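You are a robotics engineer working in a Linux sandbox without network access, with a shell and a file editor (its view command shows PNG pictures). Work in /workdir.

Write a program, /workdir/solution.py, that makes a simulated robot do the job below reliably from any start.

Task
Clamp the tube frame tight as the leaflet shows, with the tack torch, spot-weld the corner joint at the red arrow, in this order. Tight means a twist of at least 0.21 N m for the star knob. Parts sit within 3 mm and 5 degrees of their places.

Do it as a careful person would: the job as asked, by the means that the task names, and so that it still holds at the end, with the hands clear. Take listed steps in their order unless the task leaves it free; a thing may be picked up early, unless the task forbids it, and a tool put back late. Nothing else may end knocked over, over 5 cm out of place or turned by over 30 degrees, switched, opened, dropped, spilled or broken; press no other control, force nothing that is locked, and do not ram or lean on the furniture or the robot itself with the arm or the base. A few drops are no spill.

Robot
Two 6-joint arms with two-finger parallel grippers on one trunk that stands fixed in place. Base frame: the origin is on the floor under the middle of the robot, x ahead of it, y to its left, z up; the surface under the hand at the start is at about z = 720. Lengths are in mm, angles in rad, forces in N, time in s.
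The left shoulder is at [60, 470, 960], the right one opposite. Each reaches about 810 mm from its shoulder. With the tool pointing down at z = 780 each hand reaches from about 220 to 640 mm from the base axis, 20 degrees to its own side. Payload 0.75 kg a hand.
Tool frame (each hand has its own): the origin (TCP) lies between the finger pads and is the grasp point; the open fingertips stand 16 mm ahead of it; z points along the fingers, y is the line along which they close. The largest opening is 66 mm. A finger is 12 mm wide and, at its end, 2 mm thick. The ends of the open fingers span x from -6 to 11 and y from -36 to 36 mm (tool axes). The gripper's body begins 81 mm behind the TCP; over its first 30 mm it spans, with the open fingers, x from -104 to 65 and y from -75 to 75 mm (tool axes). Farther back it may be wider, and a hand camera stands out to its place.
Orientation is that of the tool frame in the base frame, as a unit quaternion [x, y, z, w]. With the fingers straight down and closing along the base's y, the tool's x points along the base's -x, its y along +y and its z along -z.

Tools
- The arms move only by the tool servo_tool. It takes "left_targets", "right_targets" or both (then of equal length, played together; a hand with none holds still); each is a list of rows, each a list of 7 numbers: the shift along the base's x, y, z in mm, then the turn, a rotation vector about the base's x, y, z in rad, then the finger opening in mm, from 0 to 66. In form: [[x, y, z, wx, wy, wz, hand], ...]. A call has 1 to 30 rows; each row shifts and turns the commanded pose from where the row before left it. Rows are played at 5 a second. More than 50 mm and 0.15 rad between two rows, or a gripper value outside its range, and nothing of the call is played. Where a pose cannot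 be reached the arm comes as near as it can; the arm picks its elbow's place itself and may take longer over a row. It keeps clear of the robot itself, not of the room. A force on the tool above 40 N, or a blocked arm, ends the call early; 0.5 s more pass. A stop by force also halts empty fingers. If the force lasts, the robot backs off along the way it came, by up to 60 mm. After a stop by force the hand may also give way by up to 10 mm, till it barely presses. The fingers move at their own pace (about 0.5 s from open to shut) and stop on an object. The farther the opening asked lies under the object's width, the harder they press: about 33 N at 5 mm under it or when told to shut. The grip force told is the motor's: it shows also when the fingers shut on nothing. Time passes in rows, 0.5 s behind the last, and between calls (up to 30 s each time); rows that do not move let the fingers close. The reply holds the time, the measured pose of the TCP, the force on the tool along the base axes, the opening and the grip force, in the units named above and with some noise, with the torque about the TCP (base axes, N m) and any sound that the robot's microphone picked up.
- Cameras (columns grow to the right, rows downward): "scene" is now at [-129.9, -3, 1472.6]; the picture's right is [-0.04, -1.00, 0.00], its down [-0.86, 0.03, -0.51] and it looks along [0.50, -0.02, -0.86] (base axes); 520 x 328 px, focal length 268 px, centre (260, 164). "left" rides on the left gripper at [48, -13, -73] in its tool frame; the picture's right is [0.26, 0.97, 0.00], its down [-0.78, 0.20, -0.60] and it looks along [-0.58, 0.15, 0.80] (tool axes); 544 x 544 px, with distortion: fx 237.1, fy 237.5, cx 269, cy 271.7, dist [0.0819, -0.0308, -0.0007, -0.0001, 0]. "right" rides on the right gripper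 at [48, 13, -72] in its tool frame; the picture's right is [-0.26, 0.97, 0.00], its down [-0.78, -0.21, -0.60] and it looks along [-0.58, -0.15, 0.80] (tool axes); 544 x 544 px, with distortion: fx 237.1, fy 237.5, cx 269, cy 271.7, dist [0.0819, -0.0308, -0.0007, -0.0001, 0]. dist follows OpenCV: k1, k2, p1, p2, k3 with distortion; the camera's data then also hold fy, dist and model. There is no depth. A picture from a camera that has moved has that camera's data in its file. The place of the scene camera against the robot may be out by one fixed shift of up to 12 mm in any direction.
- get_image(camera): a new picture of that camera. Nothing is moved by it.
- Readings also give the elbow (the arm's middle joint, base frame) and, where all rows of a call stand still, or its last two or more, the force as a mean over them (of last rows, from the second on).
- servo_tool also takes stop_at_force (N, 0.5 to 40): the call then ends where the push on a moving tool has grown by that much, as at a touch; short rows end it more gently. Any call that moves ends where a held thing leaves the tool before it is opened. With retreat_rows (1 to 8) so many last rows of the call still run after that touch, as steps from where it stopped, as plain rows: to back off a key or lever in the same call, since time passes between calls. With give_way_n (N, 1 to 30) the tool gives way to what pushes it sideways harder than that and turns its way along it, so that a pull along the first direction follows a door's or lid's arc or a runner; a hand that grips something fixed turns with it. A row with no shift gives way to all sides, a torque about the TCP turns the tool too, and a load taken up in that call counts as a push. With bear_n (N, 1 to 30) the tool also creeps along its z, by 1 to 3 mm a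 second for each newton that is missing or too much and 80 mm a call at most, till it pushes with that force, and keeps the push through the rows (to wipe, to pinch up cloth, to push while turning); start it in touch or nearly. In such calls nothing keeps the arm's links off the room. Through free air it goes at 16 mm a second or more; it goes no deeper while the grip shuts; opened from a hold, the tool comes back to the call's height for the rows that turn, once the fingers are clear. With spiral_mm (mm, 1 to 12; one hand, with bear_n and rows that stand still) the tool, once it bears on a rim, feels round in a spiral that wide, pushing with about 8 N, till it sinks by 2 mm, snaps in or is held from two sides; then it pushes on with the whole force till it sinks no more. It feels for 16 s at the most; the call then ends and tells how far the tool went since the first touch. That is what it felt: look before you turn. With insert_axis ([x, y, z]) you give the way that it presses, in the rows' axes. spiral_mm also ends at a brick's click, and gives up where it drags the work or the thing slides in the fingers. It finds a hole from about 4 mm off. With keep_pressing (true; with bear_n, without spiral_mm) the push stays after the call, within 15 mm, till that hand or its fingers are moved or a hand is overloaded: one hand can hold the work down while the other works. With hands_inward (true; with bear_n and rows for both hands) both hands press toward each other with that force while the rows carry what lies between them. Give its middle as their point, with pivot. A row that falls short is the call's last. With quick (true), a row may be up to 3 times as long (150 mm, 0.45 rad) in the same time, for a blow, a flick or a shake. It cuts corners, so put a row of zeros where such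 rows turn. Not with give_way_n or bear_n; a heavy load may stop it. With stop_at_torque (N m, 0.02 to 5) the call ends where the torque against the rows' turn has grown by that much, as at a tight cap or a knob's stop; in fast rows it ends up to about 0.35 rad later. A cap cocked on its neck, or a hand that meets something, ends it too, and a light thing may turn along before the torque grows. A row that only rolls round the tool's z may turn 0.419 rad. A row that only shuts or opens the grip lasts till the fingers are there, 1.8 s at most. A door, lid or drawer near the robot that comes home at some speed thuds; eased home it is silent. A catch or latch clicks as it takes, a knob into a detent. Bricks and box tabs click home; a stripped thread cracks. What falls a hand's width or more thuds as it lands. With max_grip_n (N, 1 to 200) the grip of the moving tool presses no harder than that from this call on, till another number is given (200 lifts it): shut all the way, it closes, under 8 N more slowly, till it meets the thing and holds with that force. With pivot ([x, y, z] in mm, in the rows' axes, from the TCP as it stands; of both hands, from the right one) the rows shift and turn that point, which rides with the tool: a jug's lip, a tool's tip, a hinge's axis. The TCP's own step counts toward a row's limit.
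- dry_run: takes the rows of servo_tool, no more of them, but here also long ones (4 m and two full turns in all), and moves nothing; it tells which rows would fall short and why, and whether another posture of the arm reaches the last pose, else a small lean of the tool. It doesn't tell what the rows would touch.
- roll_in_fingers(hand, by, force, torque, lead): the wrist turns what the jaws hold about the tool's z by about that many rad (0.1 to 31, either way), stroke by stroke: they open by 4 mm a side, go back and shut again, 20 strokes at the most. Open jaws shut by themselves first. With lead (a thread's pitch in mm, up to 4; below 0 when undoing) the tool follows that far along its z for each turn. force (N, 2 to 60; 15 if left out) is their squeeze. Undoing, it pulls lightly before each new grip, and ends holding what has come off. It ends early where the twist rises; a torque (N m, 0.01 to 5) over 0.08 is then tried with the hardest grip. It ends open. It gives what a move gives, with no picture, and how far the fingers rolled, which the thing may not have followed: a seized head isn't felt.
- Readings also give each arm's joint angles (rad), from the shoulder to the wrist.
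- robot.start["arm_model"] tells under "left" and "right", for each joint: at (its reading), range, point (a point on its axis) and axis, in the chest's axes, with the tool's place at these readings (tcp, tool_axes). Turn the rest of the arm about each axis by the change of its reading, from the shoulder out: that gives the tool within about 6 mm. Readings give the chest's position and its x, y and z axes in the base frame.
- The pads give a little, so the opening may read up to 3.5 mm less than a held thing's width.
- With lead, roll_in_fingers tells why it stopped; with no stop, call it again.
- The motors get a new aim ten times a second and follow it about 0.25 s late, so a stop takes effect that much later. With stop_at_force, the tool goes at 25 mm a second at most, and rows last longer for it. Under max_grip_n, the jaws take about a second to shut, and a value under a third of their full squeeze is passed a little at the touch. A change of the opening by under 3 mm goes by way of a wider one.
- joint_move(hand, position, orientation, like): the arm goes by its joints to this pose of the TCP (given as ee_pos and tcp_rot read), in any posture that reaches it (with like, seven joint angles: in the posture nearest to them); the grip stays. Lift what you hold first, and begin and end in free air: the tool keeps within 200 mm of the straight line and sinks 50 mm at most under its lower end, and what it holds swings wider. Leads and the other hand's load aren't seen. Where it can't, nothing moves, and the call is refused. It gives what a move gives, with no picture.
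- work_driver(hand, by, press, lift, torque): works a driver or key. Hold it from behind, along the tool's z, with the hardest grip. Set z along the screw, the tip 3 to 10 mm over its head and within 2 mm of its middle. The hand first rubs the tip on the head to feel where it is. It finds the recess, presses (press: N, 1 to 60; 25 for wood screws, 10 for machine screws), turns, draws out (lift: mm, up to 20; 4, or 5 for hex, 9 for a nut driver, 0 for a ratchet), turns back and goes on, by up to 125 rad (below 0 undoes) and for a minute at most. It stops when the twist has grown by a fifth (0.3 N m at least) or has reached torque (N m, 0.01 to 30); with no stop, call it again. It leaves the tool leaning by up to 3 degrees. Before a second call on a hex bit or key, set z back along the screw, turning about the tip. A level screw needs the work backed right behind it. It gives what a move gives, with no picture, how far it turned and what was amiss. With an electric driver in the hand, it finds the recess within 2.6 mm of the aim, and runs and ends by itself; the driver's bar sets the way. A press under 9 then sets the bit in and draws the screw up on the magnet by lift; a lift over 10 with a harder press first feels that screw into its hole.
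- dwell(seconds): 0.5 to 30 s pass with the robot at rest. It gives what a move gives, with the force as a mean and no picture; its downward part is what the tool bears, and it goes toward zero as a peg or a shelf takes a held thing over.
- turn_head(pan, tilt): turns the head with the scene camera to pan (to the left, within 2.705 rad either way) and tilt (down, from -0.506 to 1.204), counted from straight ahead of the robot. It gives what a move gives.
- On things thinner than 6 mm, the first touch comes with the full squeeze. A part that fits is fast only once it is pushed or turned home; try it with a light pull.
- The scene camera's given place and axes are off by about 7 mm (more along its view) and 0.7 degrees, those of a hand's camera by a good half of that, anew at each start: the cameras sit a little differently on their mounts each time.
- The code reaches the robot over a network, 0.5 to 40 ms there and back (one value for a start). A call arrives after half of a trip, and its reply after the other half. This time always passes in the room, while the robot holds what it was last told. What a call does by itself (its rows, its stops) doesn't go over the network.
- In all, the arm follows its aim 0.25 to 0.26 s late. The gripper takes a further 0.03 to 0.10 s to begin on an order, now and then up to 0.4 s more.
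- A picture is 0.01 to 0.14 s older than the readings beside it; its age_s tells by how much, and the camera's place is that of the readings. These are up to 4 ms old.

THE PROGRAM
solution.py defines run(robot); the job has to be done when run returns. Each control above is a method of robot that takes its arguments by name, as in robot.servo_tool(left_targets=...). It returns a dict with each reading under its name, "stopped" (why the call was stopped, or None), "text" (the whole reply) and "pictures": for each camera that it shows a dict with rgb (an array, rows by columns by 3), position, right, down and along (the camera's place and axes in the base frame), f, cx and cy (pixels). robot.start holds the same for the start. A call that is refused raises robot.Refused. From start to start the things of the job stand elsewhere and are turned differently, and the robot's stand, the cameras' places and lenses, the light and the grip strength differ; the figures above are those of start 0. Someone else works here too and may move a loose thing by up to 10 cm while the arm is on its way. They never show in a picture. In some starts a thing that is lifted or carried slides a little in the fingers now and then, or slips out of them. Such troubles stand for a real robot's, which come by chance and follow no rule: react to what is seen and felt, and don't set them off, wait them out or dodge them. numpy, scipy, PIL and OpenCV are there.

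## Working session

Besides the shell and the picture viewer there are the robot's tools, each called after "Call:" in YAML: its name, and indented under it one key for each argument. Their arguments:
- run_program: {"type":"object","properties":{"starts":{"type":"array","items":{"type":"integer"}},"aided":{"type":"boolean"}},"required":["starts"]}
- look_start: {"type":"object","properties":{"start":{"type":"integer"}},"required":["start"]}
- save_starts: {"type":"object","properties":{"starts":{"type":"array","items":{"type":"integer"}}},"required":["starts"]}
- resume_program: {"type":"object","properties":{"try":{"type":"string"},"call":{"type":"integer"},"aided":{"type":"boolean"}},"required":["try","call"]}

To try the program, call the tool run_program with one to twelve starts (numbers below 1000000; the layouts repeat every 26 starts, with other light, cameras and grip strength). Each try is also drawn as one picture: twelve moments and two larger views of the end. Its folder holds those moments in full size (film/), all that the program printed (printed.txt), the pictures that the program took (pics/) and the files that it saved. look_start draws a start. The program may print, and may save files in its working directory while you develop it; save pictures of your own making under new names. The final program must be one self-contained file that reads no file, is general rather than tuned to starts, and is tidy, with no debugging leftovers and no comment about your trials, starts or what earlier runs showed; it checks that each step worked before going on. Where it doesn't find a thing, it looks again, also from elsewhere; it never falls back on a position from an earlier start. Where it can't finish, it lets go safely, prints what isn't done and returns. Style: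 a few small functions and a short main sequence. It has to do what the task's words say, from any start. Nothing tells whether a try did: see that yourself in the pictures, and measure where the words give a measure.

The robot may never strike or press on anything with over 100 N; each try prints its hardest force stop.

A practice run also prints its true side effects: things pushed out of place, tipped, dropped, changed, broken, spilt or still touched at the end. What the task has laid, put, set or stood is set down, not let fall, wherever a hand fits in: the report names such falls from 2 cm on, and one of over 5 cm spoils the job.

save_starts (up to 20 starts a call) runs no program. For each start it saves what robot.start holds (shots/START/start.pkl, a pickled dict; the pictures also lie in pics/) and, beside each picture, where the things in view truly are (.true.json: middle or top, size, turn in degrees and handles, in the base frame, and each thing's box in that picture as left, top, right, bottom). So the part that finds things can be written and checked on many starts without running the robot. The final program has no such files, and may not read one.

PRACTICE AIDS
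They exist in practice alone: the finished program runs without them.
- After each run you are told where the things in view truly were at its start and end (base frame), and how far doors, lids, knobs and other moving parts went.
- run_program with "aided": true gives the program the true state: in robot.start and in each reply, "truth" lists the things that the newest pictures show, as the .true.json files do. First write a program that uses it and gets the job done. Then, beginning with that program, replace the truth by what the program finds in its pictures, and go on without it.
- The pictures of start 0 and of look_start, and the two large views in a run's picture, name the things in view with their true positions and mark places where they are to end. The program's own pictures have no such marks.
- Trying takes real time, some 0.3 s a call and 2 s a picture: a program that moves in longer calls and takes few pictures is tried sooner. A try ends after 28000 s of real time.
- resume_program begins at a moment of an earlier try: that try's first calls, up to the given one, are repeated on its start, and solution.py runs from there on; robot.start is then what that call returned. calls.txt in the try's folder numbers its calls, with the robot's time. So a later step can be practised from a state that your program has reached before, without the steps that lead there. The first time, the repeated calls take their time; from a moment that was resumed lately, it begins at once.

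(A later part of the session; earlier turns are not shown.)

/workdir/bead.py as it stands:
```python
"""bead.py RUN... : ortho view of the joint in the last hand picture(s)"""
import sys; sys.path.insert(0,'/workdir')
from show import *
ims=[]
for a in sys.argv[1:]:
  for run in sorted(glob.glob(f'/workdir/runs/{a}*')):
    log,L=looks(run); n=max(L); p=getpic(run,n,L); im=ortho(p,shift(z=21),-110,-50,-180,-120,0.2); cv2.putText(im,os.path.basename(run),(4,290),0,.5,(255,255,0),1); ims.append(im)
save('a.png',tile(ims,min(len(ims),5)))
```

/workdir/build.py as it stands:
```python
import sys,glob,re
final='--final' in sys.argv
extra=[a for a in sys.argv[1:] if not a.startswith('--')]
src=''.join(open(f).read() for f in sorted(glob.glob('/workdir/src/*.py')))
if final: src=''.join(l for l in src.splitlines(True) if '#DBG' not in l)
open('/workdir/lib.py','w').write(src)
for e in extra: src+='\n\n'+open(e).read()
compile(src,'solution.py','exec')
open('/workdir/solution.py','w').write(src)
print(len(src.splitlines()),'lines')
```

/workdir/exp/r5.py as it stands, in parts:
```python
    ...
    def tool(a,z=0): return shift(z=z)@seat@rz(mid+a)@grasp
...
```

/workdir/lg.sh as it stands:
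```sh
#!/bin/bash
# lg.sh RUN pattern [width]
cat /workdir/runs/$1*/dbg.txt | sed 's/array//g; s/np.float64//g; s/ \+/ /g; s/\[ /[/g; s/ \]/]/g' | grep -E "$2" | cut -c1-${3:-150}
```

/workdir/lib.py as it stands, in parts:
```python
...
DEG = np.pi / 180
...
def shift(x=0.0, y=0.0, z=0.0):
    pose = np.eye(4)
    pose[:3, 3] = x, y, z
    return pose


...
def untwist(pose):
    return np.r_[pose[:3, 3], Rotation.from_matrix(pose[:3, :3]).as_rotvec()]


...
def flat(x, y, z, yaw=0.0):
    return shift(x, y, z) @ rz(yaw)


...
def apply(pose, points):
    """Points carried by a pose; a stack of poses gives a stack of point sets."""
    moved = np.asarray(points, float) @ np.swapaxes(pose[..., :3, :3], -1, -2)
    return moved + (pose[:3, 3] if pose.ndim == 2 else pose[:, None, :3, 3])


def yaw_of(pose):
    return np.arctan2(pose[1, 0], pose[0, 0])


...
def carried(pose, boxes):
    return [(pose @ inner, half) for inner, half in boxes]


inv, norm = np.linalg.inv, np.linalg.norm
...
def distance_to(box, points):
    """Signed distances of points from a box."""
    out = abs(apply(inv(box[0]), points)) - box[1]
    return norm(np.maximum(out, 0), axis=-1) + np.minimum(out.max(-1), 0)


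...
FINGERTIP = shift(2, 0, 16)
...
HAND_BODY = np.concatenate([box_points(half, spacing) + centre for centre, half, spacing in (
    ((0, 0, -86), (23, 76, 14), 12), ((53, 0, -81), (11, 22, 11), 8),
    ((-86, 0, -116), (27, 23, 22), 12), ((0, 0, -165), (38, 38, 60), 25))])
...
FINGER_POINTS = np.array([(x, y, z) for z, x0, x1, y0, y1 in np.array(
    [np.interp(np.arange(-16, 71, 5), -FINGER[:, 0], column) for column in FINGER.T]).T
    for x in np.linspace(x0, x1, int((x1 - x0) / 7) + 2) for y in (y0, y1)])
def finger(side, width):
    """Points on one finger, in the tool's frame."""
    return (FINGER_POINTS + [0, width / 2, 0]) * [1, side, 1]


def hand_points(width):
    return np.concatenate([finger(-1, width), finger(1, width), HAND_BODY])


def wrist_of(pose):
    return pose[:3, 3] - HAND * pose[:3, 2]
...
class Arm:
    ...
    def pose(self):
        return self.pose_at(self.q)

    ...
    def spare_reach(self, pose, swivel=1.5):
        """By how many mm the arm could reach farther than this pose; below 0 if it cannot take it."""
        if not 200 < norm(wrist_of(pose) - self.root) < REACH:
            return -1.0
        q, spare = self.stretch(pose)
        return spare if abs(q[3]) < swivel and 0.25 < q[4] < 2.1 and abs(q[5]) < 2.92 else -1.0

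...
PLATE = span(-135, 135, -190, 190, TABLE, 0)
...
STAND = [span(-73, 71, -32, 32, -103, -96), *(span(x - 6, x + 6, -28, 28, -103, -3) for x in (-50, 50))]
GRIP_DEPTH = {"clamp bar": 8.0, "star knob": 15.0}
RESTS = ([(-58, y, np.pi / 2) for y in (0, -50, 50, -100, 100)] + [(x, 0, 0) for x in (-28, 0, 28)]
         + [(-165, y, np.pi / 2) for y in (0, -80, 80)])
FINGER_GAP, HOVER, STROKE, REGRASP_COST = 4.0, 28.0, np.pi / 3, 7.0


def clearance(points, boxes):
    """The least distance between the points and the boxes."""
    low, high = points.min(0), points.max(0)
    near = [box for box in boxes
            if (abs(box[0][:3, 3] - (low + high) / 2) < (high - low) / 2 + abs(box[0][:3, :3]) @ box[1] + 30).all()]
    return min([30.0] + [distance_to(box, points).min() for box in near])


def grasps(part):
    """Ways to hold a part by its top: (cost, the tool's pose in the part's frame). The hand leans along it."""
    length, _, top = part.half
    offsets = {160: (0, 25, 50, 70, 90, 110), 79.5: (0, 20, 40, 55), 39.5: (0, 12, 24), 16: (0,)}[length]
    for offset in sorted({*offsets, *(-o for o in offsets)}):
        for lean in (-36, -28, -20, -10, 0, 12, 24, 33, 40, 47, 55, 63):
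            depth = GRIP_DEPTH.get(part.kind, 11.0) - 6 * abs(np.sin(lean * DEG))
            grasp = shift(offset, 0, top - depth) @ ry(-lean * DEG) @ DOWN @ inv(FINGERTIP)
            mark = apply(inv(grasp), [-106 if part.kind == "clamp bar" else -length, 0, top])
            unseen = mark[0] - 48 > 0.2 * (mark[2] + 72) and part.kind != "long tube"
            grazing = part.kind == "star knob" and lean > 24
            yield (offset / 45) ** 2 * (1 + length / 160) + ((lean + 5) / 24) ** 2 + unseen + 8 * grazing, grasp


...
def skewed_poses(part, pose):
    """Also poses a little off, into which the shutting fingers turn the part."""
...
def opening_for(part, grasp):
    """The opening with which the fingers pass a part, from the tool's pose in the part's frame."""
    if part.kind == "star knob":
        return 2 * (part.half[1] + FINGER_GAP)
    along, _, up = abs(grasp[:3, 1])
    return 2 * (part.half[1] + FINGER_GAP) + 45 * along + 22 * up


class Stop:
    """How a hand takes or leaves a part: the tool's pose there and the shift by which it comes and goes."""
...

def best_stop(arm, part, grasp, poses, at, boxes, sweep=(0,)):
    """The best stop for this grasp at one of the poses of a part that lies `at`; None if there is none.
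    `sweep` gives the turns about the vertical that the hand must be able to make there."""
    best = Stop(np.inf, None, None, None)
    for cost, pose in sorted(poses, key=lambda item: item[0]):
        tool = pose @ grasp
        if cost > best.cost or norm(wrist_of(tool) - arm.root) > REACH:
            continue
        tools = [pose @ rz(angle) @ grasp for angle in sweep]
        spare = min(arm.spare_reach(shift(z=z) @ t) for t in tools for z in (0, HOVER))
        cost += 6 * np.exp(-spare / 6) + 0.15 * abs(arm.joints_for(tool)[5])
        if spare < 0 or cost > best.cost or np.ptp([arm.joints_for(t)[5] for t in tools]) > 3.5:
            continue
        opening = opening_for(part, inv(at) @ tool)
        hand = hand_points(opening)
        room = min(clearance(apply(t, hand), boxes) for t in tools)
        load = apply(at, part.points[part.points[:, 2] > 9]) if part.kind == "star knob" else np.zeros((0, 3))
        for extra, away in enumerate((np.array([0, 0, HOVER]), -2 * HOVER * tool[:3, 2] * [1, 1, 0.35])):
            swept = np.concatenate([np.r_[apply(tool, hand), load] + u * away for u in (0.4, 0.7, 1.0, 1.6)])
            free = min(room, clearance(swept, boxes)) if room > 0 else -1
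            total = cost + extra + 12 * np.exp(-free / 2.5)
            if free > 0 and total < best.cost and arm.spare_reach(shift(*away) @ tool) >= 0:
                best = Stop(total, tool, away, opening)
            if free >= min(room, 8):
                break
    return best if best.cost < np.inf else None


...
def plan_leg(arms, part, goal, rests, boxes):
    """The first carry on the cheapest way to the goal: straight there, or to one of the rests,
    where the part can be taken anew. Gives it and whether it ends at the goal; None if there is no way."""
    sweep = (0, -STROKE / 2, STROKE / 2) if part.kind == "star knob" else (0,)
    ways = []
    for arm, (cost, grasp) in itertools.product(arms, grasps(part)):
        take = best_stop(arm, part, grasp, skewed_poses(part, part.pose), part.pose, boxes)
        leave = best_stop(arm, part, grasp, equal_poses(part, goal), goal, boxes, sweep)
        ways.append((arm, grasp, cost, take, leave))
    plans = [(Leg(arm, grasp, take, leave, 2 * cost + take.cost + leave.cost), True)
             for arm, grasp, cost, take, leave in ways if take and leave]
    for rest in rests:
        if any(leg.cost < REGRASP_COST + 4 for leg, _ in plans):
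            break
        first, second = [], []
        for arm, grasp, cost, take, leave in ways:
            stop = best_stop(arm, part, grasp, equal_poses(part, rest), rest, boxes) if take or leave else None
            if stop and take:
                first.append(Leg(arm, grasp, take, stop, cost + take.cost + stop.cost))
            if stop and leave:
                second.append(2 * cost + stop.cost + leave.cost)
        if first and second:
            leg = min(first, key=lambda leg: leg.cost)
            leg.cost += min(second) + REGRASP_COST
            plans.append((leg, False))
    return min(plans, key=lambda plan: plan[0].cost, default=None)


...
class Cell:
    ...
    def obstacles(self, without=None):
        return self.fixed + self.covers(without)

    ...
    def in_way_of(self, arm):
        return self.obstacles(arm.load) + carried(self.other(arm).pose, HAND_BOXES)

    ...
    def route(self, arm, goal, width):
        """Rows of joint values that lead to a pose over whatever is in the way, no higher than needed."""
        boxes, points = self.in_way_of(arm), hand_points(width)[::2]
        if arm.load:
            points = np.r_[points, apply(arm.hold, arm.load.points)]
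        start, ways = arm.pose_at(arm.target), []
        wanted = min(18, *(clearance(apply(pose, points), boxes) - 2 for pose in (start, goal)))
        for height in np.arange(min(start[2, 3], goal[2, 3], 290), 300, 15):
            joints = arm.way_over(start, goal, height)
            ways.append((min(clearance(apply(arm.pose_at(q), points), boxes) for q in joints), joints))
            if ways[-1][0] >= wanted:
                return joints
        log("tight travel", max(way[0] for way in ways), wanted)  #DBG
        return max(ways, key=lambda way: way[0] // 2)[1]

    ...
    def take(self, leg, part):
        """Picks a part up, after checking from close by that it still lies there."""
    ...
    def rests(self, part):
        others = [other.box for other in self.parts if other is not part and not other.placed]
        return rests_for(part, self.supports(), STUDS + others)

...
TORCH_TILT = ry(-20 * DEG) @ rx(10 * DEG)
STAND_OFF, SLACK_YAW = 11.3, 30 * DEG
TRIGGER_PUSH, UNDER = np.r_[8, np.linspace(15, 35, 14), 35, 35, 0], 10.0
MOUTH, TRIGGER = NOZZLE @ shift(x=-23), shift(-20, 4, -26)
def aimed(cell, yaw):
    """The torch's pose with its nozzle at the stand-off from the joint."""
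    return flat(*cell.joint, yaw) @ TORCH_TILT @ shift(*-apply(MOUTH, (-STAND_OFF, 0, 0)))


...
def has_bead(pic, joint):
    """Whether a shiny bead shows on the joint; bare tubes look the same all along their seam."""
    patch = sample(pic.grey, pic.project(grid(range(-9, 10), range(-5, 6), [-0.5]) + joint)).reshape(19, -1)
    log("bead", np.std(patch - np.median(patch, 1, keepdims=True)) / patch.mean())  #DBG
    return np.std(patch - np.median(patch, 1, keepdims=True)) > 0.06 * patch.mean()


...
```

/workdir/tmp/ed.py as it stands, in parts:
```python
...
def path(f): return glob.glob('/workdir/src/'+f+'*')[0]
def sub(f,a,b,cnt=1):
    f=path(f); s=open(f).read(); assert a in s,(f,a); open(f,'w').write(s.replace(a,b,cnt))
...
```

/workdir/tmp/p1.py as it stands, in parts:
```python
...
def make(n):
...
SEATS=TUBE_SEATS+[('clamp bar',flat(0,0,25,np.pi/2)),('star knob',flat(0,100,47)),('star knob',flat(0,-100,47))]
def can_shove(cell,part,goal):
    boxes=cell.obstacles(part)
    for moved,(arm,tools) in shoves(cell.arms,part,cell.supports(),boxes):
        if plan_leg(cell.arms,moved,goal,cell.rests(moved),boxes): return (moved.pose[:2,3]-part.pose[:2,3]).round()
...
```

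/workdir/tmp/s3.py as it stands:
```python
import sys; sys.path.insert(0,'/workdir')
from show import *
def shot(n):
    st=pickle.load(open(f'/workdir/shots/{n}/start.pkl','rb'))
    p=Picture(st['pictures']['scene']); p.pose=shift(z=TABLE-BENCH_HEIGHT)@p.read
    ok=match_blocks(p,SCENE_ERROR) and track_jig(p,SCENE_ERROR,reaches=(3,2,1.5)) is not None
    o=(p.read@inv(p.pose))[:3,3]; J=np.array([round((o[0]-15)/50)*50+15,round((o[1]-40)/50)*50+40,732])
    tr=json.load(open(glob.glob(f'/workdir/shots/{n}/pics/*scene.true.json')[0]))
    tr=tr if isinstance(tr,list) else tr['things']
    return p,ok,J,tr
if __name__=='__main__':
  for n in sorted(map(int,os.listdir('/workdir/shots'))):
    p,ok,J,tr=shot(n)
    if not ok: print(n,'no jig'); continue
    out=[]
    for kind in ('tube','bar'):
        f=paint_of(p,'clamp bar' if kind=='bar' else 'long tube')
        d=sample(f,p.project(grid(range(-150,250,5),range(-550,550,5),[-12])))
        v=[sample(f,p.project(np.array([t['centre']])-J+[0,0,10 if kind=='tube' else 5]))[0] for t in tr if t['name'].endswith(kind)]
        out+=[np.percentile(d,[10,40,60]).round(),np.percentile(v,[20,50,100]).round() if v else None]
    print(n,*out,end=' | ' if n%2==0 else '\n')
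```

View /workdir/tmp/a.png

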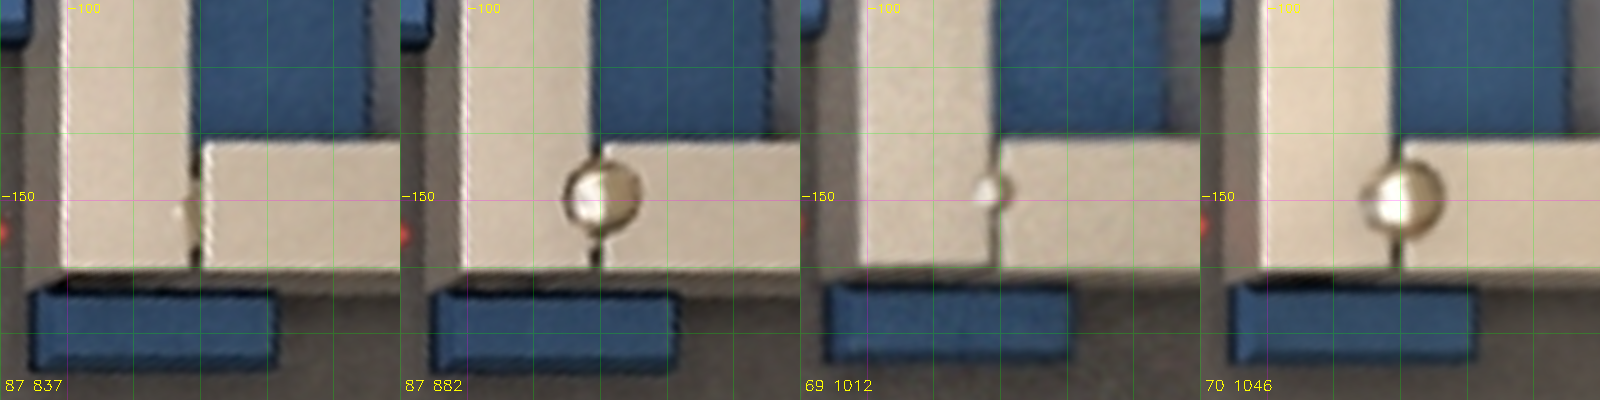

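```bash
cd /workdir; for r in runs/0[0-4]*; do if grep -qE "click|bead| off " $r/dbg.txt 2>/dev/null; then echo $(basename $r) $(grep -E "SOUND|\] off |bead" $r/dbg.txt | sed 's/array//g; s/ \+/ /g' | cut -c1-75 | tail -4 | tr '\n' '|'); fi; done; ls tmp | tr '\n' ' '; ls *.md notes* 2>/dev/null
```

```text
021_start17
022_start17
025_start0 [40 1462s] SOUND heard: click|
026_start0 [23 1446s] SOUND heard: click|
027_start0
028_start0 [21 1439s] SOUND heard: click|[24 1444s] SOUND heard: click, click|[35 1464s] SOUND heard: click|
030_start0 [24 1446s] bead 0.16494066|
031_start0 [42 1475s] bead 0.008700328| prepare(cell); [has_bead(pic, cell.joint) for pic in joint_views(cell, cel| raise Again("no bead shows on the joint")|<run_path>.Again: no bead shows on the joint|
032_start0 [46 1474s] bead 0.11679616|[49 1484s] bead 0.15496041|[51 1486s] bead 0.14646305|[53 1489s] bead 0.1448421|
033_start0 [28 1450s] SOUND heard: click|[30 1457s] off 0 [0.21 1.85 8.76] 0 [([ -78.44, -150.24, 28.1 ]), 0.1, (180|[44 1482s] bead 0.11170269|
034_start0 [26 1446s] SOUND heard: click|[28 1449s] off 0 [ 6.51 -3.46 29.84] 0 [([ -80.13, -149.77, 25.23]), -1.9, |[44 1476s] bead 0.23617558|
035_start0 [25 1445s] SOUND heard: click|[27 1447s] off 0 [ 0.06 -0.19 13.95] 0 [([ -77.1 , -151.65, 36.02]), 1.2, (|[41 1471s] bead 0.2776723|
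036_start0 [27 1447s] SOUND heard: click|[29 1449s] off 0 [ 1.03 -0.58 12.71] 0 [([ -77.08, -152.25, 30.46]), 0.3, (|[43 1474s] bead 0.1093222|
037_start0 [31 1456s] SOUND heard: click|[31 1456s] off 25 [ 0.12 0.54 11.46] 1 [([ -75.3 , -149.75, 31.9 ]), -5.9, |[45 1480s] bead 0.1064933|
038_start0 [6 1420s] SOUND heard: click|[6 1420s] off 11 [-1.06 3.16 13.74] 1 [(180.0, 0, ([ 60., -420., 91.]))]|
039_start0 [7 1421s] SOUND heard: click|[7 1421s] off 11 [-0.55 2.28 13.61] 1 [(180.0, 0, ([ 60., -420., 91.]))]|
040_start0 [29 1449s] SOUND heard: click|[43 1473s] bead 0.10792317|
041_start17 [180 316s] bead 0.03756054|
042_start17 [37 326s] bead 0.040566918| raise Again("no bead shows on the joint")|<run_path>.Again: no bead shows on the joint|
044_start17 [40 310s] off [ 0.08 0.82 -11.6 ] [([ -69.59, -144.19, 31.24]), -5.6, (-126|[56 342s] bead 0.03442918| raise Again("no bead shows on the joint")|<run_path>.Again: no bead shows on the joint|
045_start17 [47 318s] off [ 0.83 0.26 -10.4 ] [([ -66.94, -142.1 , 34.56]), -6.6, (-126|[63 349s] bead 0.02658468| raise Again("no bead shows on the joint")|<run_path>.Again: no bead shows on the joint|
046_start17 [51 318s] off [-0.02 -1.28 -3.77] [([ -72.68, -146.63, 36.03]), -3.6, (-125|[66 343s] bead 0.17919481|
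047_start0 [40 1461s] SOUND heard: click|[40 1461s] off 22 [ 0.73 -0.84 -6.87] [([ -77.14, -149.85, 30.89]), -4.3, (|[53 1486s] bead 0.10377458|
048_start9 [163 274s] SOUND heard: click|[163 274s] off 22 [ 0.47 -1.18 -11.4 ] [([ -73.79, -148.75, 31.94]), -4.8, |[175 297s] bead 0.137816|
049_start39 [854 1477s] SOUND heard: click|[854 1477s] off 22 [ 1.25 1.28 -10.62] [([ -74.8 , -148.79, 36.73]), -4.1, |[867 1502s] bead 0.1889312|
049_start46 [1012 1737s] SOUND heard: click|[1012 1737s] off 22 [ 0.15 0.63 -10.93] [([ -73.51, -149.83, 32.44]), -6.2,|[1024 1761s] bead 0.15746655|
a.png an5.py an5b.py b.png c.png cal1.py cal2.py cal3.py ctl.py ctl2.py e1.py e2.py e3.py e70.py e71.py e72.py ed.py fing.py fr.py fr2.py fr3.py fric.py jigviews.pkl kn.py kn2.py o0.txt o1 o1.pkl o1.txt o2 o2.pkl o2.txt o26.txt ov.py p1.py p1.txt p2.txt pp.pkl s1.py s2.py s3.py s4.py s5.py slips.py src_0400 src_0430 src_0450 src_0540 src_0700 src_0730 t1.py t2.py t3.py t4.py t5.py t6.py t7.py t8.py t9.py u1.py u10.py u2.py u3.py u4.py u5.py u6.py u7.py u8.py u9.py v1.py v2.py w1.py w2.py w3.npy w3.py w4.py w5.sh w6.py w7.py wa1.pkl wa2.pkl wb1.pkl wb2.pkl wc1.pkl wc2.pkl wd_1.pkl wd_2.pkl we_1.pkl we_2.pkl wf_1.pkl wf_2.pkl wg_1.pkl wg_2.pkl x1.py x2.py 
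```

```bash
cd /workdir; python3 bead.py 030 032 033 034 035 036 037 040 046 047 048 049_start39 049_start46 052_start66 051_start33 && python3 -c "
import cv2; im=cv2.imread('/workdir/tmp/a.png'); cv2.imwrite('/workdir/tmp/a.png',cv2.resize(im,None,fx=.85,fy=.85,interpolation=cv2.INTER_AREA))"; for r in 033 034 035 036 037 046 047; do ./lg.sh $r "off " 160 | tail -1; done
```

```text
[30 1457s] off 0 [0.21 1.85 8.76] 0 [([-78.44, -150.24, 28.1]), 0.1, (180.0, 19, ([50., -152., 137.]))]
[28 1449s] off 0 [6.51 -3.46 29.84] 0 [([-80.13, -149.77, 25.23]), -1.9, (179.0, 19, ([50., -153., 134.]))]
[27 1447s] off 0 [0.06 -0.19 13.95] 0 [([-77.1 , -151.65, 36.02]), 1.2, (180.0, 19, ([52., -154., 145.]))]
[29 1449s] off 0 [1.03 -0.58 12.71] 0 [([-77.08, -152.25, 30.46]), 0.3, (180.0, 19, ([52., -153., 140.]))]
[31 1456s] off 25 [0.12 0.54 11.46] 1 [([-75.3 , -149.75, 31.9]), -5.9, (180.0, 19, ([54., -151., 141.]))]
[51 318s] off [-0.02 -1.28 -3.77] [([-72.68, -146.63, 36.03]), -3.6, (-125.0, 22, ([4., -52., 145.]))]
[40 1461s] off 22 [0.73 -0.84 -6.87] [([-77.14, -149.85, 30.89]), -4.3, (-154.0, 22, ([43., -106., 140.]))]
```

View /workdir/tmp/a.png

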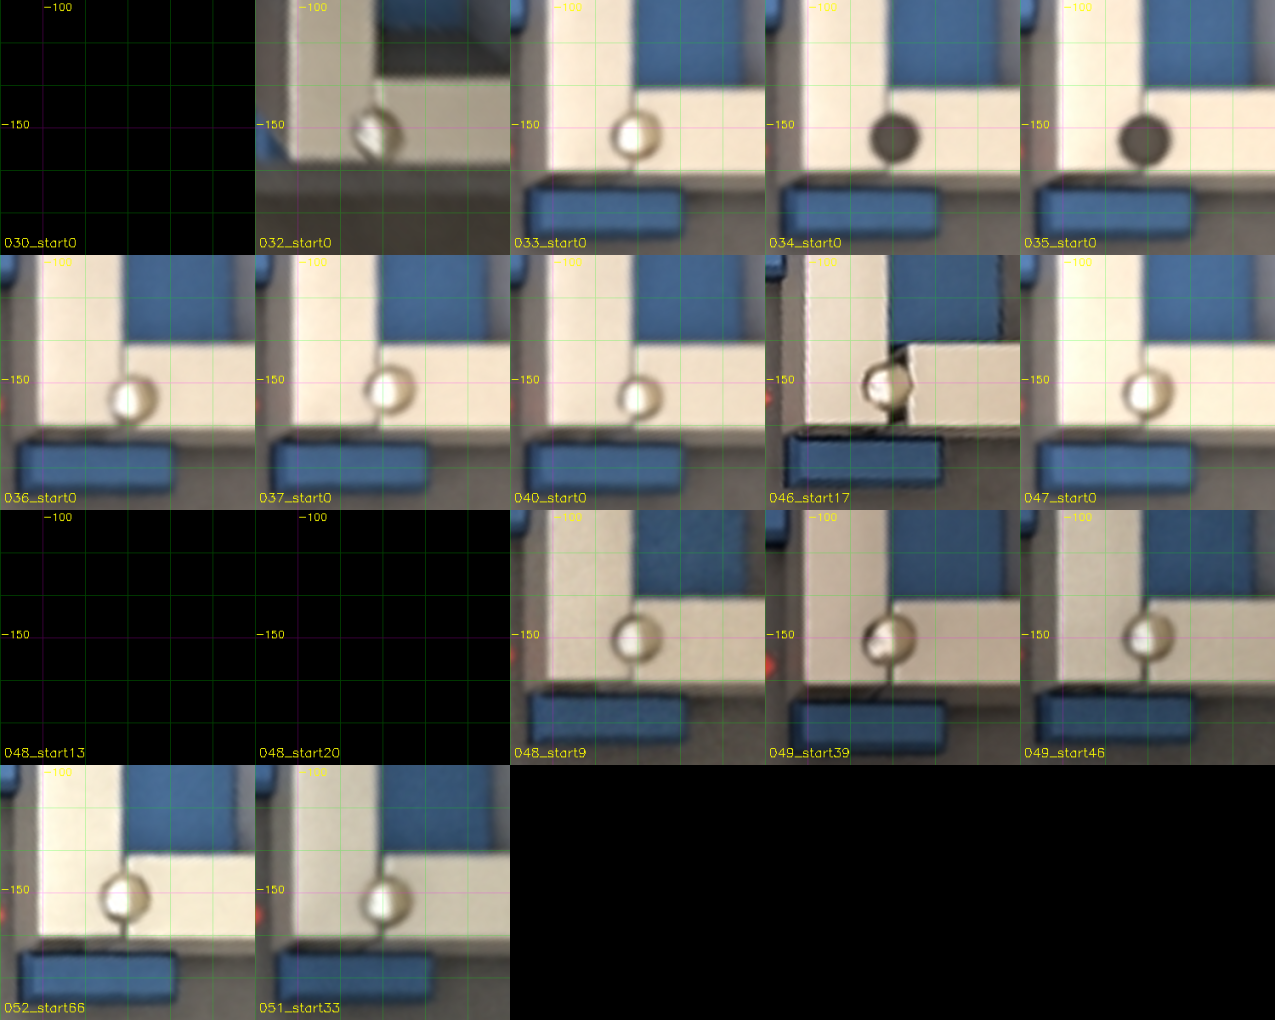

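```bash
cd /workdir; python3 build.py >/dev/null; cat > tmp/y1.py <<'E'
import sys; sys.path.insert(0,'/workdir/tmp')
from p1 import *
for n in range(26):
    cell,J=make(n); torch=cell.parts[-1]
    out=[]
    for p in cell.parts[:-1]:
        pts=apply(p.pose,p.points); c=min(clearance(pts+[0,0,z],torch.boxes+carried(torch.pose,STAND)) for z in (0,15,30,45,60,80))
        if c<25: out.append((p.kind[:5],*p.pose[:2,3].round(),round(yaw_of(p.pose)/DEG),round(c)))
    print(n,J[:2],len(cell.parts),str(out).replace('np.float64',''))
E
python3 tmp/y1.py; ./lg.sh 053_start68 "survey|LEG short" 330 | head -12
```

```text
0 [465 -60] 16 [('star ', (-81.0), (-444.0), 120, 1)]
1 [415 -10] 16 [('short', (-81.0), (-391.0), 177, 10)]
2 [465  40] 16 [('short', (-69.0), (-435.0), 87, -7)]
3 [465 -10] 16 [('short', (143.0), (-352.0), -103, 0), ('star ', (-51.0), (-384.0), -14, 13)]
4 [415 -10] 15 [('star ', (-58.0), (-400.0), 179, -3)]
5 [465 -10] 16 [('star ', (-109.0), (-390.0), 38, 7)]
6 [465 -60] 16 [('star ', (-110.0), (-414.0), 170, -5)]
7 [515 -10] 16 [('star ', (-61.0), (-405.0), -165, -7)]
8 [415 -10] 16 [('short', (-80.0), (-376.0), -87, -4), ('short', (176.0), (-348.0), 11, 24)]
9 [515 -60] 16 [('star ', (-53.0), (-432.0), -112, -7)]
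10 [465 -10] 16 [('short', (185.0), (-363.0), 66, 11)]
11 [415 -10] 16 [('star ', (1.0), (-368.0), 30, 5), ('star ', (-72.0), (-416.0), 106, -7)]
12 [465  40] 16 []
13 [415  40] 16 [('short', (-68.0), (-373.0), -5, 17)]
14 [465 -60] 15 [('short', (21.0), (-350.0), -161, 16), ('star ', (-60.0), (-453.0), 107, 9)]
15 [515 -60] 16 []
16 [415  40] 16 [('short', (-86.0), (-423.0), 26, -6)]
17 [ 515 -110] 15 [('short', (126.0), (-349.0), 73, -1)]
18 [515 -60] 16 [('short', (-95.0), (-374.0), 70, -2), ('short', (127.0), (-326.0), -115, 22), ('star ', (14.0), (-492.0), 90, 24)]
19 [465 -60] 16 [('star ', (52.0), (-365.0), 34, 8)]
20 [ 465 -110] 16 [('star ', (-117.0), (-427.0), -159, -1)]
21 [415 -10] 15 [('short', (-132.0), (-378.0), -24, 9)]
22 [415 -10] 16 [('star ', (-14.0), (-478.0), -147, 13)]
23 [465  40] 16 [('short', (50.0), (-354.0), -1, 23), ('star ', (-126.0), (-417.0), -37, 9)]
24 [465  40] 16 [('short', (10.0), (-345.0), 72, 2), ('star ', (-108.0), (-464.0), -3, 20)]
25 [465 -60] 16 [('star ', (-55.0), (-469.0), 83, 25)]
[4 4s] survey [('tac', 60, -418, 90, 0), ('cla', 12, 531, -7, 163), ('lon', 2, 296, -2, 0), ('lon', 50, 236, -2, 0), ('cro', -52, 376, -2, 1), ('cro', -69, 335, -2, -1), ('cro', 146, 366, -2, 3), ('cro', 126, 441, -2, 175), ('sho', -124, -269, -2, 88), ('sho', -133, -201, -2, -1), ('sho', -38, -280, -2, 13), ('sho', 156, -271, -
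[62 121s] survey [('tac', 60, -418, 90, 0), ('cla', 12, 531, -7, 163), ('lon', 2, 296, -2, 0), ('lon', 50, 236, -2, 0), ('cro', -52, 377, -2, 1), ('cro', -69, 335, -2, -1), ('cro', 146, 366, -2, 3), ('cro', 126, 441, -2, 175), ('sho', -124, -269, -2, 88), ('sho', -133, -201, -2, -1), ('sho', -38, -279, -2, 12), ('sho', 156, -271
[235 384s] LEG short tube [35. 100.] from [-6. -225. -2.] right s 0.0 lean -20.0 cost [11.09 0.12 0.39] [-28. 0. 17.8]
[253 418s] LEG short tube [35. 100.] from [-28. 0. 18.] left s 12.0 lean -20.0 cost [3.19 0.32 1.91] True
[287 472s] LEG short tube [-35. 100.] from [-133. -201. -2.] right s -24.0 lean -20.0 cost [12.29 0.68 0.72] [-28. 0. 17.8]
[306 512s] LEG short tube [-35. 100.] from [-28. 0. 18.] left s 12.0 lean -20.0 cost [3.14 0.32 1.86] True
[336 562s] LEG short tube [35. -100.] from [-38. -279. -2.] right s 12.0 lean -20.0 cost [3.12 0.09 2.08] True
[366 608s] LEG short tube [-35. -100.] from [-124. -269. -2.] right s 12.0 lean -20.0 cost [3.15 0.11 2.08] True
[399 660s] LEG short tube [35. 0.] from [156. -271. -2.] right s 12.0 lean -20.0 cost [2.9 0.29 1.65] True
[426 708s] LEG short tube [-35. 0.] from [-85. -421. -2.] right s 0.0 lean 12.0 cost [8.12 5.89 1.23] True
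[772 1408s] survey [('tac', 19, -297, 90, -84)]
[778 1421s] survey [('tac', 19, -297, 90, -84)]
```

```bash
cd /workdir; cp -r src tmp/src_0945; cat tmp/ed.py; cd tmp; python3 - <<'E'
from ed import *
sub('d','''def hand_points(width):
    return np.concatenate([finger(-1, width), finger(1, width), HAND_BODY])
''','''def hand_points(width):
    """Points on the hand and in the space between its fingers."""
    between = FINGER_POINTS[FINGER_POINTS[:, 2] < -8][::2] * [1, 0, 1]
    return np.concatenate([finger(-1, width), finger(1, width), between, HAND_BODY])
''')
sub('e','''RESTS = ([(-58, y, np.pi / 2) for y in (0, -50, 50, -100, 100)] + [(x, 0, 0) for x in (-28, 0, 28)]
         + [(-165, y, np.pi / 2) for y in (0, -80, 80)])
FINGER_GAP, HOVER, STROKE, REGRASP_COST = 4.0, 28.0, np.pi / 3, 7.0
''','''RESTS = ([(-58, y, np.pi / 2) for y in (0, -50, 50, -100, 100)] + [(x, 0, 0) for x in (-28, 0, 28)]
         + [(-65, y, (-1) ** k * np.pi / 4) for k, y in enumerate(range(125, -126, -50))]
         + [(-163, y, np.pi / 2) for y in (0, -80, 80)])
FINGER_GAP, HOVER, STROKE, REGRASP_COST, EDGE_COST = 4.0, 28.0, np.pi / 3, 7.0, 5.0
''')
between('e','''        opening = opening_for(part, inv(at) @ tool)
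''','''    return best if best.cost < np.inf else None
''','''        opening = opening_for(part, inv(at) @ tool)
        hand = hand_points(opening)
        room = min(clearance(apply(t, hand), boxes) for t in tools)
        for extra, (away, free) in enumerate(exits(tool, apply(tool, hand), part, at, boxes) if room > 0 else ()):
            total = cost + extra + 12 * np.exp(-min(room, free) / 2.5)
            if free > 0 and total < best.cost and arm.spare_reach(shift(*away) @ tool) >= 0:
                best = Stop(total, tool, away, opening)
            if free >= min(room, 8):
                break
''')
sub('e','''def best_stop(''','''def exits(tool, hand, part, at, boxes):
    """The shifts by which the hand may draw a part away, and the room that each leaves: upwards, back along
    the fingers, or low from under what hangs over the part. From there on, the way straight up must be free."""
    load, level = apply(at, part.points), tool[:3, 0] * [1, 1, 0] / norm(tool[:2, 0])
    overhead = [(pose, half + 2) for pose, half in boxes
                if pose[2, 3] > load[:, 2].max() + 15 and distance_to((pose, half), at[:3, 3]) < part.half[0] + 120]
    lifts = [np.array([0, 0, HOVER]), -2 * HOVER * tool[:3, 2] * [1, 1, 0.35]]
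    pulls = [length * level + [0, 0, 7] for length in (-40, 40, -70, 70) if clearance(load + lifts[0], overhead) < 30]
    for away in lifts + pulls:
        body = np.r_[hand, load[part.points[:, 2] > 9]] if part.kind == "star knob" or away[2] < 8 else hand
        free = clearance(np.concatenate([body + u * away for u in (0.2, 0.4, 0.6, 0.8, 1.0)]), boxes)
        path = [u * away for u in (0.25, 0.5, 0.75)] + [away + [0, 0, z] for z in range(0, 100, 14)]
        yield away, min(free, *(clearance(np.r_[hand, load] + step, overhead) for step in path)) if free > 0 else free


def best_stop(''')
sub('e','''            leg.cost += min(second) + REGRASP_COST
''','''            leg.cost += min(second) + REGRASP_COST + EDGE_COST * (distance_to(PLATE, rest[:3, 3] * [1, 1, 0]) > 0)
''')
sub('f',"boxes, points = self.in_way_of(arm), hand_points(width)[::2]","boxes, points = self.in_way_of(arm), hand_points(width)")
sub('i',"STAND_OFF, SLACK_YAW = 11.3, 30 * DEG","STAND_OFF, BESIDE_GAP, SLACK_YAW = 11.3, 1.7, 30 * DEG")
sub('i','''    """The torch's pose with its nozzle at the stand-off from the joint."""
    return flat(*cell.joint, yaw) @ TORCH_TILT @ shift(*-apply(MOUTH, (-STAND_OFF, 0, 0)))''','''    """The torch's pose with its nozzle at the stand-off from the joint, aimed just beside the gap between the tubes."""
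    return shift(x=-BESIDE_GAP) @ flat(*cell.joint, yaw) @ TORCH_TILT @ shift(*-apply(MOUTH, (-STAND_OFF, 0, 0)))''')
sub('i','''    return np.std(patch - np.median(patch, 1, keepdims=True)) > 0.06 * patch.mean()''','''    uneven = np.std(patch - np.median(patch, 1, keepdims=True)) > 0.06 * patch.mean()
    return uneven and np.percentile(patch[5:14, 2:9], 80) > 0.7 * np.median(patch[[0, -1]])''')
E
cd ..; python3 build.py; cat > tmp/y2.py <<'E'
import sys; sys.path.insert(0,'/workdir/tmp')
from p1 import *
def desc(plan):
    leg,last=plan
    return '%s s%.0f lean %.0f cost %.1f take %.1f away %s -> %s'%(leg.arm.side,(leg.grasp@FINGERTIP)[0,3],np.arcsin(leg.grasp[0,2])/DEG,leg.cost,leg.take.cost,leg.take.away.round(),last or (leg.leave.tool@inv(leg.grasp))[:3,3].round())
if __name__=='__main__':
  for n in map(int,sys.argv[1:]):
    cell,J=make(n); torch=cell.parts[-1]
    near=[p for p in cell.parts[:-1] if min(clearance(apply(p.pose,p.points)+[0,0,z],torch.boxes+carried(torch.pose,STAND)) for z in (0,15,30,45,60,80))<12]
    for part in near:
        cell,J=make(n); part=min(cell.parts,key=lambda p:norm(p.pose-part.pose))
        k=11 if part.kind=='short tube' else 14
        for kind,seat in SEATS[:k]:
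            c=[p for p in cell.parts if p.kind==kind and not p.placed and p is not part]
            if c: c[0].pose,c[0].placed=seat,True
        goal=SEATS[k][1]; t0=time.time()
        plan=plan_leg(cell.arms,part,goal,cell.rests(part),cell.obstacles(part))
        print(n,part.kind,part.pose[:2,3].round(),round(yaw_of(part.pose)/DEG),desc(plan) if plan else ('NOPLAN',can_shove(cell,part,goal)),'%.0fs'%(time.time()-t0),flush=True)
E
(python3 tmp/y2.py 0 1 2 3 4 5 6 7 8 9 10 > tmp/y2a.txt &  python3 tmp/y2.py 11 14 16 17 18 19 20 21 23 24 > tmp/y2b.txt; wait); cat tmp/y2a.txt tmp/y2b.txt
```

```text
import glob
def path(f): return glob.glob('/workdir/src/'+f+'*')[0]
def sub(f,a,b,cnt=1):
    f=path(f); s=open(f).read(); assert a in s,(f,a); open(f,'w').write(s.replace(a,b,cnt))
def between(f,a,b,new):
    """replace from the start of a up to (not including) b; b None = to the end"""
    f=path(f); s=open(f).read(); i=s.index(a); j=len(s) if b is None else s.index(b,i+1); open(f,'w').write(s[:i]+new+s[j:])
1826 lines
0 star knob [ -81. -444.] 120 right s0 lean -28 cost 4.5 take 2.3 away [ -7. -25.  17.] -> True 2s
1 short tube [ -81. -391.] 177 right s-24 lean 12 cost 21.1 take 14.7 away [-10.   6.  19.] -> True 14s
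2 short tube [ -69. -435.] 87 right s12 lean -28 cost 7.2 take 3.8 away [ -2. -40.   7.] -> True 11s
3 short tube [ 143. -352.] -103 right s0 lean -10 cost 2.9 take 1.3 away [ 0.  0. 28.] -> True 5s
4 star knob [ -58. -400.] 179 right s0 lean -36 cost 4.9 take 1.3 away [ 1. 33. 16.] -> True 2s
5 star knob [-109. -390.] 38 right s0 lean -10 cost 2.3 take 1.8 away [ 0.  0. 28.] -> True 3s
6 star knob [-110. -414.] 170 right s0 lean -28 cost 4.1 take 2.0 away [-15.  22.  17.] -> True 2s
7 star knob [ -61. -405.] -165 right s0 lean -36 cost 5.2 take 1.4 away [-0. 33. 16.] -> True 2s
8 short tube [ -80. -376.] -87 right s0 lean -20 cost 3.6 take 1.4 away [-1. 19. 18.] -> True 8s
9 star knob [ -53. -432.] -112 right s0 lean -36 cost 6.4 take 2.8 away [  5. -33.  16.] -> True 2s
10 short tube [ 185. -363.] 66 right s12 lean 12 cost 8.0 take 5.6 away [ 0.  0. 28.] -> True 4s
11 star knob [   1. -368.] 30 right s0 lean -20 cost 2.7 take 1.6 away [ 0.  0. 28.] -> True 3s
11 star knob [ -72. -416.] 106 right s0 lean 47 cost 24.5 take 3.6 away [-1. 41. 13.] -> [-58. -50.  30.] 11s
14 star knob [ -60. -453.] 107 right s0 lean -28 cost 3.0 take 0.9 away [ 0.  0. 28.] -> True 2s
16 short tube [ -86. -423.] 26 right s-24 lean 12 cost 31.5 take 25.1 away [-56. -42.   7.] -> True 14s
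17 short tube [ 126. -349.] 73 right s12 lean -10 cost 6.3 take 4.6 away [13. 38.  7.] -> True 5s
18 short tube [ -95. -374.] 70 right s0 lean -20 cost 3.4 take 1.2 away [ 7. 18. 18.] -> True 5s
19 star knob [  52. -365.] 34 right s0 lean -20 cost 2.1 take 1.0 away [ 0.  0. 28.] -> True 3s
20 star knob [-117. -427.] -159 right s0 lean -20 cost 2.9 take 2.0 away [-12. -15.  18.] -> True 2s
21 short tube [-132. -378.] -24 right s0 lean 0 cost 2.2 take 0.9 away [ 0.  0. 28.] -> True 6s
23 star knob [-126. -417.] -37 right s0 lean 12 cost 2.3 take 1.2 away [ 0.  0. 28.] -> True 2s
24 short tube [  10. -345.] 72 right s0 lean -20 cost 3.7 take 1.4 away [ 6. 18. 18.] -> True 6s
```

```bash
cd /workdir; grep -c SHOVE runs/*/dbg.txt | grep -v ":0"; cat > tmp/y3.py <<'E'
import sys; sys.path.insert(0,'/workdir/tmp')
from y2 import *
n=int(sys.argv[1]); cell,J=make(n); at=np.array(eval(sys.argv[2])); part=min(cell.parts,key=lambda p:norm(p.pose[:2,3]-at))
k=11 if part.kind=='short tube' else 14
for kind,seat in SEATS[:k]:
    c=[p for p in cell.parts if p.kind==kind and not p.placed and p is not part]
    if c: c[0].pose,c[0].placed=seat,True
boxes=cell.obstacles(part); arm=cell.right; out=[]
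for cost,grasp in grasps(part):
    st=best_stop(arm,part,grasp,skewed_poses(part,part.pose),part.pose,boxes)
    if st:
        h=apply(st.tool,hand_points(st.opening)); d=[distance_to(b,h).min() for b in boxes]; i=int(np.argmin(d))
        free=[f for a,f in exits(st.tool,h,part,part.pose,boxes) if norm(a-st.away)<.1]
        rel=untwist(inv(part.pose)@st.tool@inv(grasp))[3:]/DEG
        out.append((cost+st.cost,'s%.0f lean %.0f gcost %.1f stop %.1f room %.1f (%s) free %.1f away %s spare %.0f rel %s'%((grasp@FINGERTIP)[0,3],np.arcsin(grasp[0,2])/DEG,cost,st.cost,d[i],boxes[i][0][:3,3].round(),free[0],st.away.round(),arm.spare_reach(st.tool),rel.round())))
for c,s in sorted(out)[:8]: print(round(c,1),s)
print('shove',can_shove(cell,part,SEATS[k][1]))
E
python3 tmp/y3.py 16 "(-86,-423)" > tmp/y2a.txt & python3 tmp/y3.py 1 "(-81,-391)" > tmp/y2b.txt; wait; cat tmp/y2a.txt tmp/y2b.txt; python3 tmp/y3.py 11 "(-72,-416)"
```

```text
26.0 s-24 lean 12 gcost 0.9 stop 25.1 room 1.0 ([ -80. -420.   57.]) free 1.7 away [-56. -42.   7.] spare 199 rel [18.  2. 15.]
26.2 s-24 lean 63 gcost 8.4 stop 17.8 room 3.1 ([168.   0. -38.]) free 2.1 away [28. 41.  9.] spare 60 rel [   0.   -0. -150.]
28.2 s24 lean -36 gcost 2.0 stop 26.1 room 4.5 ([ -38. -420.   89.]) free 6.1 away [51. 48.  7.] spare 159 rel [-18.  -5.  30.]
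28.8 s12 lean -36 gcost 1.8 stop 27.0 room 4.7 ([168.   0. -38.]) free 1.8 away [ -7. -35.  15.] spare 164 rel [  -6.   24. -148.]
30.3 s-12 lean 40 gcost 3.6 stop 26.7 room 4.7 ([168.   0. -38.]) free 2.1 away [ -9. -37.  14.] spare 157 rel [18.  5. 30.]
31.8 s-24 lean 55 gcost 6.6 stop 25.2 room 0.8 ([  10. -420.   37.]) free 5.1 away [39. 58.  7.] spare 91 rel [  -0.   -0. -150.]
35.4 s0 lean 40 gcost 3.5 stop 31.9 room 1.0 ([ -80. -420.   57.]) free 0.3 away [ -9. -37.  14.] spare 158 rel [18.  5. 30.]
35.6 s-12 lean 33 gcost 2.6 stop 33.0 room 4.7 ([168.   0. -38.]) free 0.1 away [ -5. -33.  16.] spare 173 rel [18.  5. 30.]
shove None
13.4 s-24 lean 24 gcost 1.8 stop 11.6 room 5.8 ([ -80. -420.   57.]) free 1.6 away [ 0.  0. 28.] spare 181 rel [ -2. -13. 165.]
15.6 s-24 lean 12 gcost 0.9 stop 14.7 room 4.1 ([ -80. -420.   57.]) free 4.7 away [-10.   6.  19.] spare 202 rel [  0.   0. 150.]
17.0 s-24 lean 33 gcost 2.9 stop 14.2 room 6.3 ([168.   0. -38.]) free 4.5 away [ 0.  0. 28.] spare 166 rel [ -3. -26. 163.]
18.2 s-12 lean 33 gcost 2.6 stop 15.7 room 6.4 ([ -80. -420.   57.]) free 7.6 away [-22.  23.  16.] spare 177 rel [ -3. -12. 150.]
19.3 s-24 lean 40 gcost 3.9 stop 15.5 room 4.9 ([-468.   10. -314.]) free 4.9 away [ 0.  0. 28.] spare 161 rel [ -3. -12. 150.]
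19.5 s-12 lean 24 gcost 1.5 stop 18.0 room 3.2 ([ -80. -420.   57.]) free 3.9 away [-15.  19.  18.] spare 194 rel [ -3. -12. 150.]
19.7 s24 lean -10 gcost 1.4 stop 18.3 room 2.4 ([-468.   10. -314.]) free 3.0 away [ 0.  0. 28.] spare 209 rel [  9.  -2. -30.]
27.3 s-12 lean 40 gcost 3.6 stop 23.7 room 4.7 ([168.   0. -38.]) free 4.2 away [-23.  31.  14.] spare 164 rel [ -6. -24. 148.]
shove [-37.   2.]
15.9 s0 lean 55 gcost 14.2 stop 1.6 room 10.0 ([168.   0. -38.]) free 12.2 away [11. 45. 11.] spare 124 rel [  0.  -0. 150.]
16.3 s0 lean 47 gcost 12.7 stop 3.6 room 4.2 ([ -80. -420.   57.]) free 8.8 away [-1. 41. 13.] spare 157 rel [ -0.   0. 165.]
shove None
```

```bash
cd /workdir/tmp; python3 - <<'E'
from ed import *
sub('e',"39.5: (0, 12, 24)","39.5: (0, 12, 24, 32)")
E
cd ..; python3 build.py; python3 tmp/y3.py 16 "(-86,-423)" > tmp/y2a.txt & python3 tmp/y3.py 1 "(-81,-391)" > tmp/y2b.txt; wait; head -5 tmp/y2a.txt tmp/y2b.txt; ./lg.sh 053_start70 "LEG cross|AGAIN|in\?|check|cut" 200 | head -40
```

```text
1826 lines
==> tmp/y2a.txt <==
24.5 s-32 lean 55 gcost 6.9 stop 17.6 room 6.7 ([  10. -420.   37.]) free 6.0 away [39. 58.  7.] spare 86 rel [  -0.   -0. -150.]
26.0 s-24 lean 12 gcost 0.9 stop 25.1 room 1.0 ([ -80. -420.   57.]) free 1.7 away [-56. -42.   7.] spare 199 rel [18.  2. 15.]
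26.2 s-24 lean 63 gcost 8.4 stop 17.8 room 3.1 ([168.   0. -38.]) free 2.1 away [28. 41.  9.] spare 60 rel [   0.   -0. -150.]
26.5 s-32 lean 63 gcost 8.7 stop 17.8 room 3.1 ([168.   0. -38.]) free 2.1 away [28. 41.  9.] spare 55 rel [   0.   -0. -150.]
27.7 s32 lean -36 gcost 2.3 stop 25.4 room 1.0 ([  10. -420.   37.]) free 7.5 away [45. 53.  7.] spare 156 rel [-9. -2. 30.]

==> tmp/y2b.txt <==
8.0 s-32 lean 24 gcost 2.1 stop 5.9 room 9.8 ([-468.   10. -314.]) free 7.8 away [ 0.  0. 28.] spare 179 rel [ -2. -13. 165.]
8.3 s-32 lean 12 gcost 1.1 stop 7.2 room 6.3 ([ -80. -420.   57.]) free 4.6 away [ 0.  0. 28.] spare 201 rel [ -2. -13. 165.]
13.4 s-24 lean 24 gcost 1.8 stop 11.6 room 5.8 ([ -80. -420.   57.]) free 1.6 away [ 0.  0. 28.] spare 181 rel [ -2. -13. 165.]
15.6 s-24 lean 12 gcost 0.9 stop 14.7 room 4.1 ([ -80. -420.   57.]) free 4.7 away [-10.   6.  19.] spare 202 rel [  0.   0. 150.]
17.0 s-24 lean 33 gcost 2.9 stop 14.2 room 6.3 ([168.   0. -38.]) free 4.5 away [ 0.  0. 28.] spare 166 rel [ -3. -26. 163.]
[95 178s] in? [-1.01 1.32 0.35 -1.06 -0.98 5.57]
[102 186s] check 0.84 (535, 526, 0, 0) [0.01 0.39 -0.52 0.01 0.26 -0.34] T-err [-0.32 -1. -0.43] yaw -0.0 tilt 0/0.0
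[139 249s] in? [-0.86 0.43 0.78 -0.87 0.23 3.03]
[146 257s] check 0.84 (334, 334, 0, 0) [0.01 0.02 0.45 0.01 -0.36 0.86] T-err [-0.17 -1. 0.66] yaw -0.1 tilt 0/0.1
[146 257s] LEG cross tube [0. -150.] from [-79. 332. -2.] left s -20.0 lean 12.0 cost [16.19 0.18 2.96] [-58. 50. 17.8]
[165 289s] LEG cross tube [0. -150.] from [-58. 50. 18.] right s -20.0 lean 12.0 cost [5.25 2.46 1.2] True
[190 329s] in? [0.11 0.12 5.04 0.1 -0.35 3.36]
[202 344s] in? [0.69 0.16 4.56 0.69 -0.68 3.74]
[212 357s] in? [1.52 0.3 4.8 1.52 -0.58 4.2]
[226 375s] in? [0.66 0.38 5.02 0.65 -0.82 3.41]
[234 385s] check 0.55 (269, 148, 0, 0) [0.06 2.38 6.1 0.06 1.18 7.03] T-err [-1. 0.78 3.56] yaw -0.4 tilt 30/0.3
[234 385s] AGAIN the cross tube is not in its seat
[236 389s] LEG cross tube [0. -150.] from [0. -148. 17.] right s -20.0 lean -10.0 cost [2. 0.16 1.16] True
[242 398s] AGAIN the cross tube is not where it was
[248 408s] LEG cross tube [0. -150.] from [-1. -153. 13.] right s -20.0 lean -10.0 cost [2.23 0.39 1.16] True
[271 441s] in? [1.26 -0.95 -2.06 1.09 -0.01 5.22]
[278 449s] check 0.84 (270, 265, 0, 0) [1.99 -0.54 -1.44 0.6 3.54 19.11] T-err [-6. -0.52 -1.25] yaw -0.5 tilt 7/7.4
[278 449s] AGAIN the cross tube is not in its seat
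[280 453s] LEG cross tube [0. -150.] from [-0. -149. 19.] right s -20.0 lean -10.0 cost [1.99 0.15 1.16] True
[305 486s] in? [0.31 6.33 4.4 0.16 6.39 11.43]
[320 506s] in? [0.57 5.15 2.98 0.25 6.92 12.86]
[331 521s] in? [0.49 1.07 2.57 0.44 1.46 6.44]
[341 534s] in? [0.32 2.12 4.68 0.29 2.03 7.35]
[349 544s] check 0.79 (270, 214, 0, 0) [0.11 2.33 4.06 0.1 2.93 5.77] T-err [1. 2.63 1.92] yaw 0.2 tilt 64/0.6
[349 544s] AGAIN the cross tube is not in its seat
[351 549s] LEG cross tube [0. -150.] from [-0. -147. 15.] right s -20.0 lean -10.0 cost [2.08 0.24 1.16] True
[372 576s] in? [-1.5 0.11 -1.27 -1.51 -0.11 -0.31]
[379 585s] check 0.84 (270, 256, 0, 0) [0.04 0.35 -0.17 0.04 0.39 0.43] T-err [-1. -0.63 0.13] yaw 0.0 tilt 90/0.2
[379 585s] LEG cross tube [0. 150.] from [101. 333. -2.] left s -20.0 lean 12.0 cost [3.12 0.3 1.23] True
[398 613s] in? [-1.18 0.2 0.64 -1.18 -0.02 1.26]
[405 621s] check 0.84 (268, 255, 0, 0) [0.04 0.18 0.19 0.04 0.18 0.82] T-err [-0. 0.18 0.51] yaw -0.0 tilt 0/0.2
[405 621s] LEG cross tube [0. -50.] from [83. 377. -2.] left s -20.0 lean 12.0 cost [16.15 0.12 2.96] [-58. 50. 17.8]
[421 645s] LEG cross tube [0. -50.] from [-58. 50. 18.] right s -20.0 lean 12.0 cost [5.27 2.46 1.22] True
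[444 684s] in? [-0.11 0.2 1.14 -0.13 -0.71 -0.72]
[451 693s] check 0.84 (269, 256, 0, 0) [0.07 -0.07 -0.17 0.07 -0.04 0.9] T-err [1. -0.05 0.37] yaw 0.0 tilt 0/0.4
[451 693s] LEG cross tube [0. 50.] from [-145. 473. -2.] left s 20.0 lean -36.0 cost [8.03 0.11 1.99] True
[469 723s] in? [-1.05 0.08 1.89 -1.06 0.77 1.35]
[476 730s] check 0.84 (304, 278, 0, 0) [-0.03 0.03 -0.33 -0.03 0.18 -0.87] T-err [-1. -0.11 -0.6] yaw 0.1 tilt 0/0.2
[514 798s] in? [1.53 0.15 1.48 1.53 0.24 0.84]
[521 805s] check 0.84 (94, 94, 0, 0) [0.03 0.53 -0.22 0.03 0.54 0.03] T-err [-0.53 -1. -0.09] yaw 0.0 tilt 0/0.2
```

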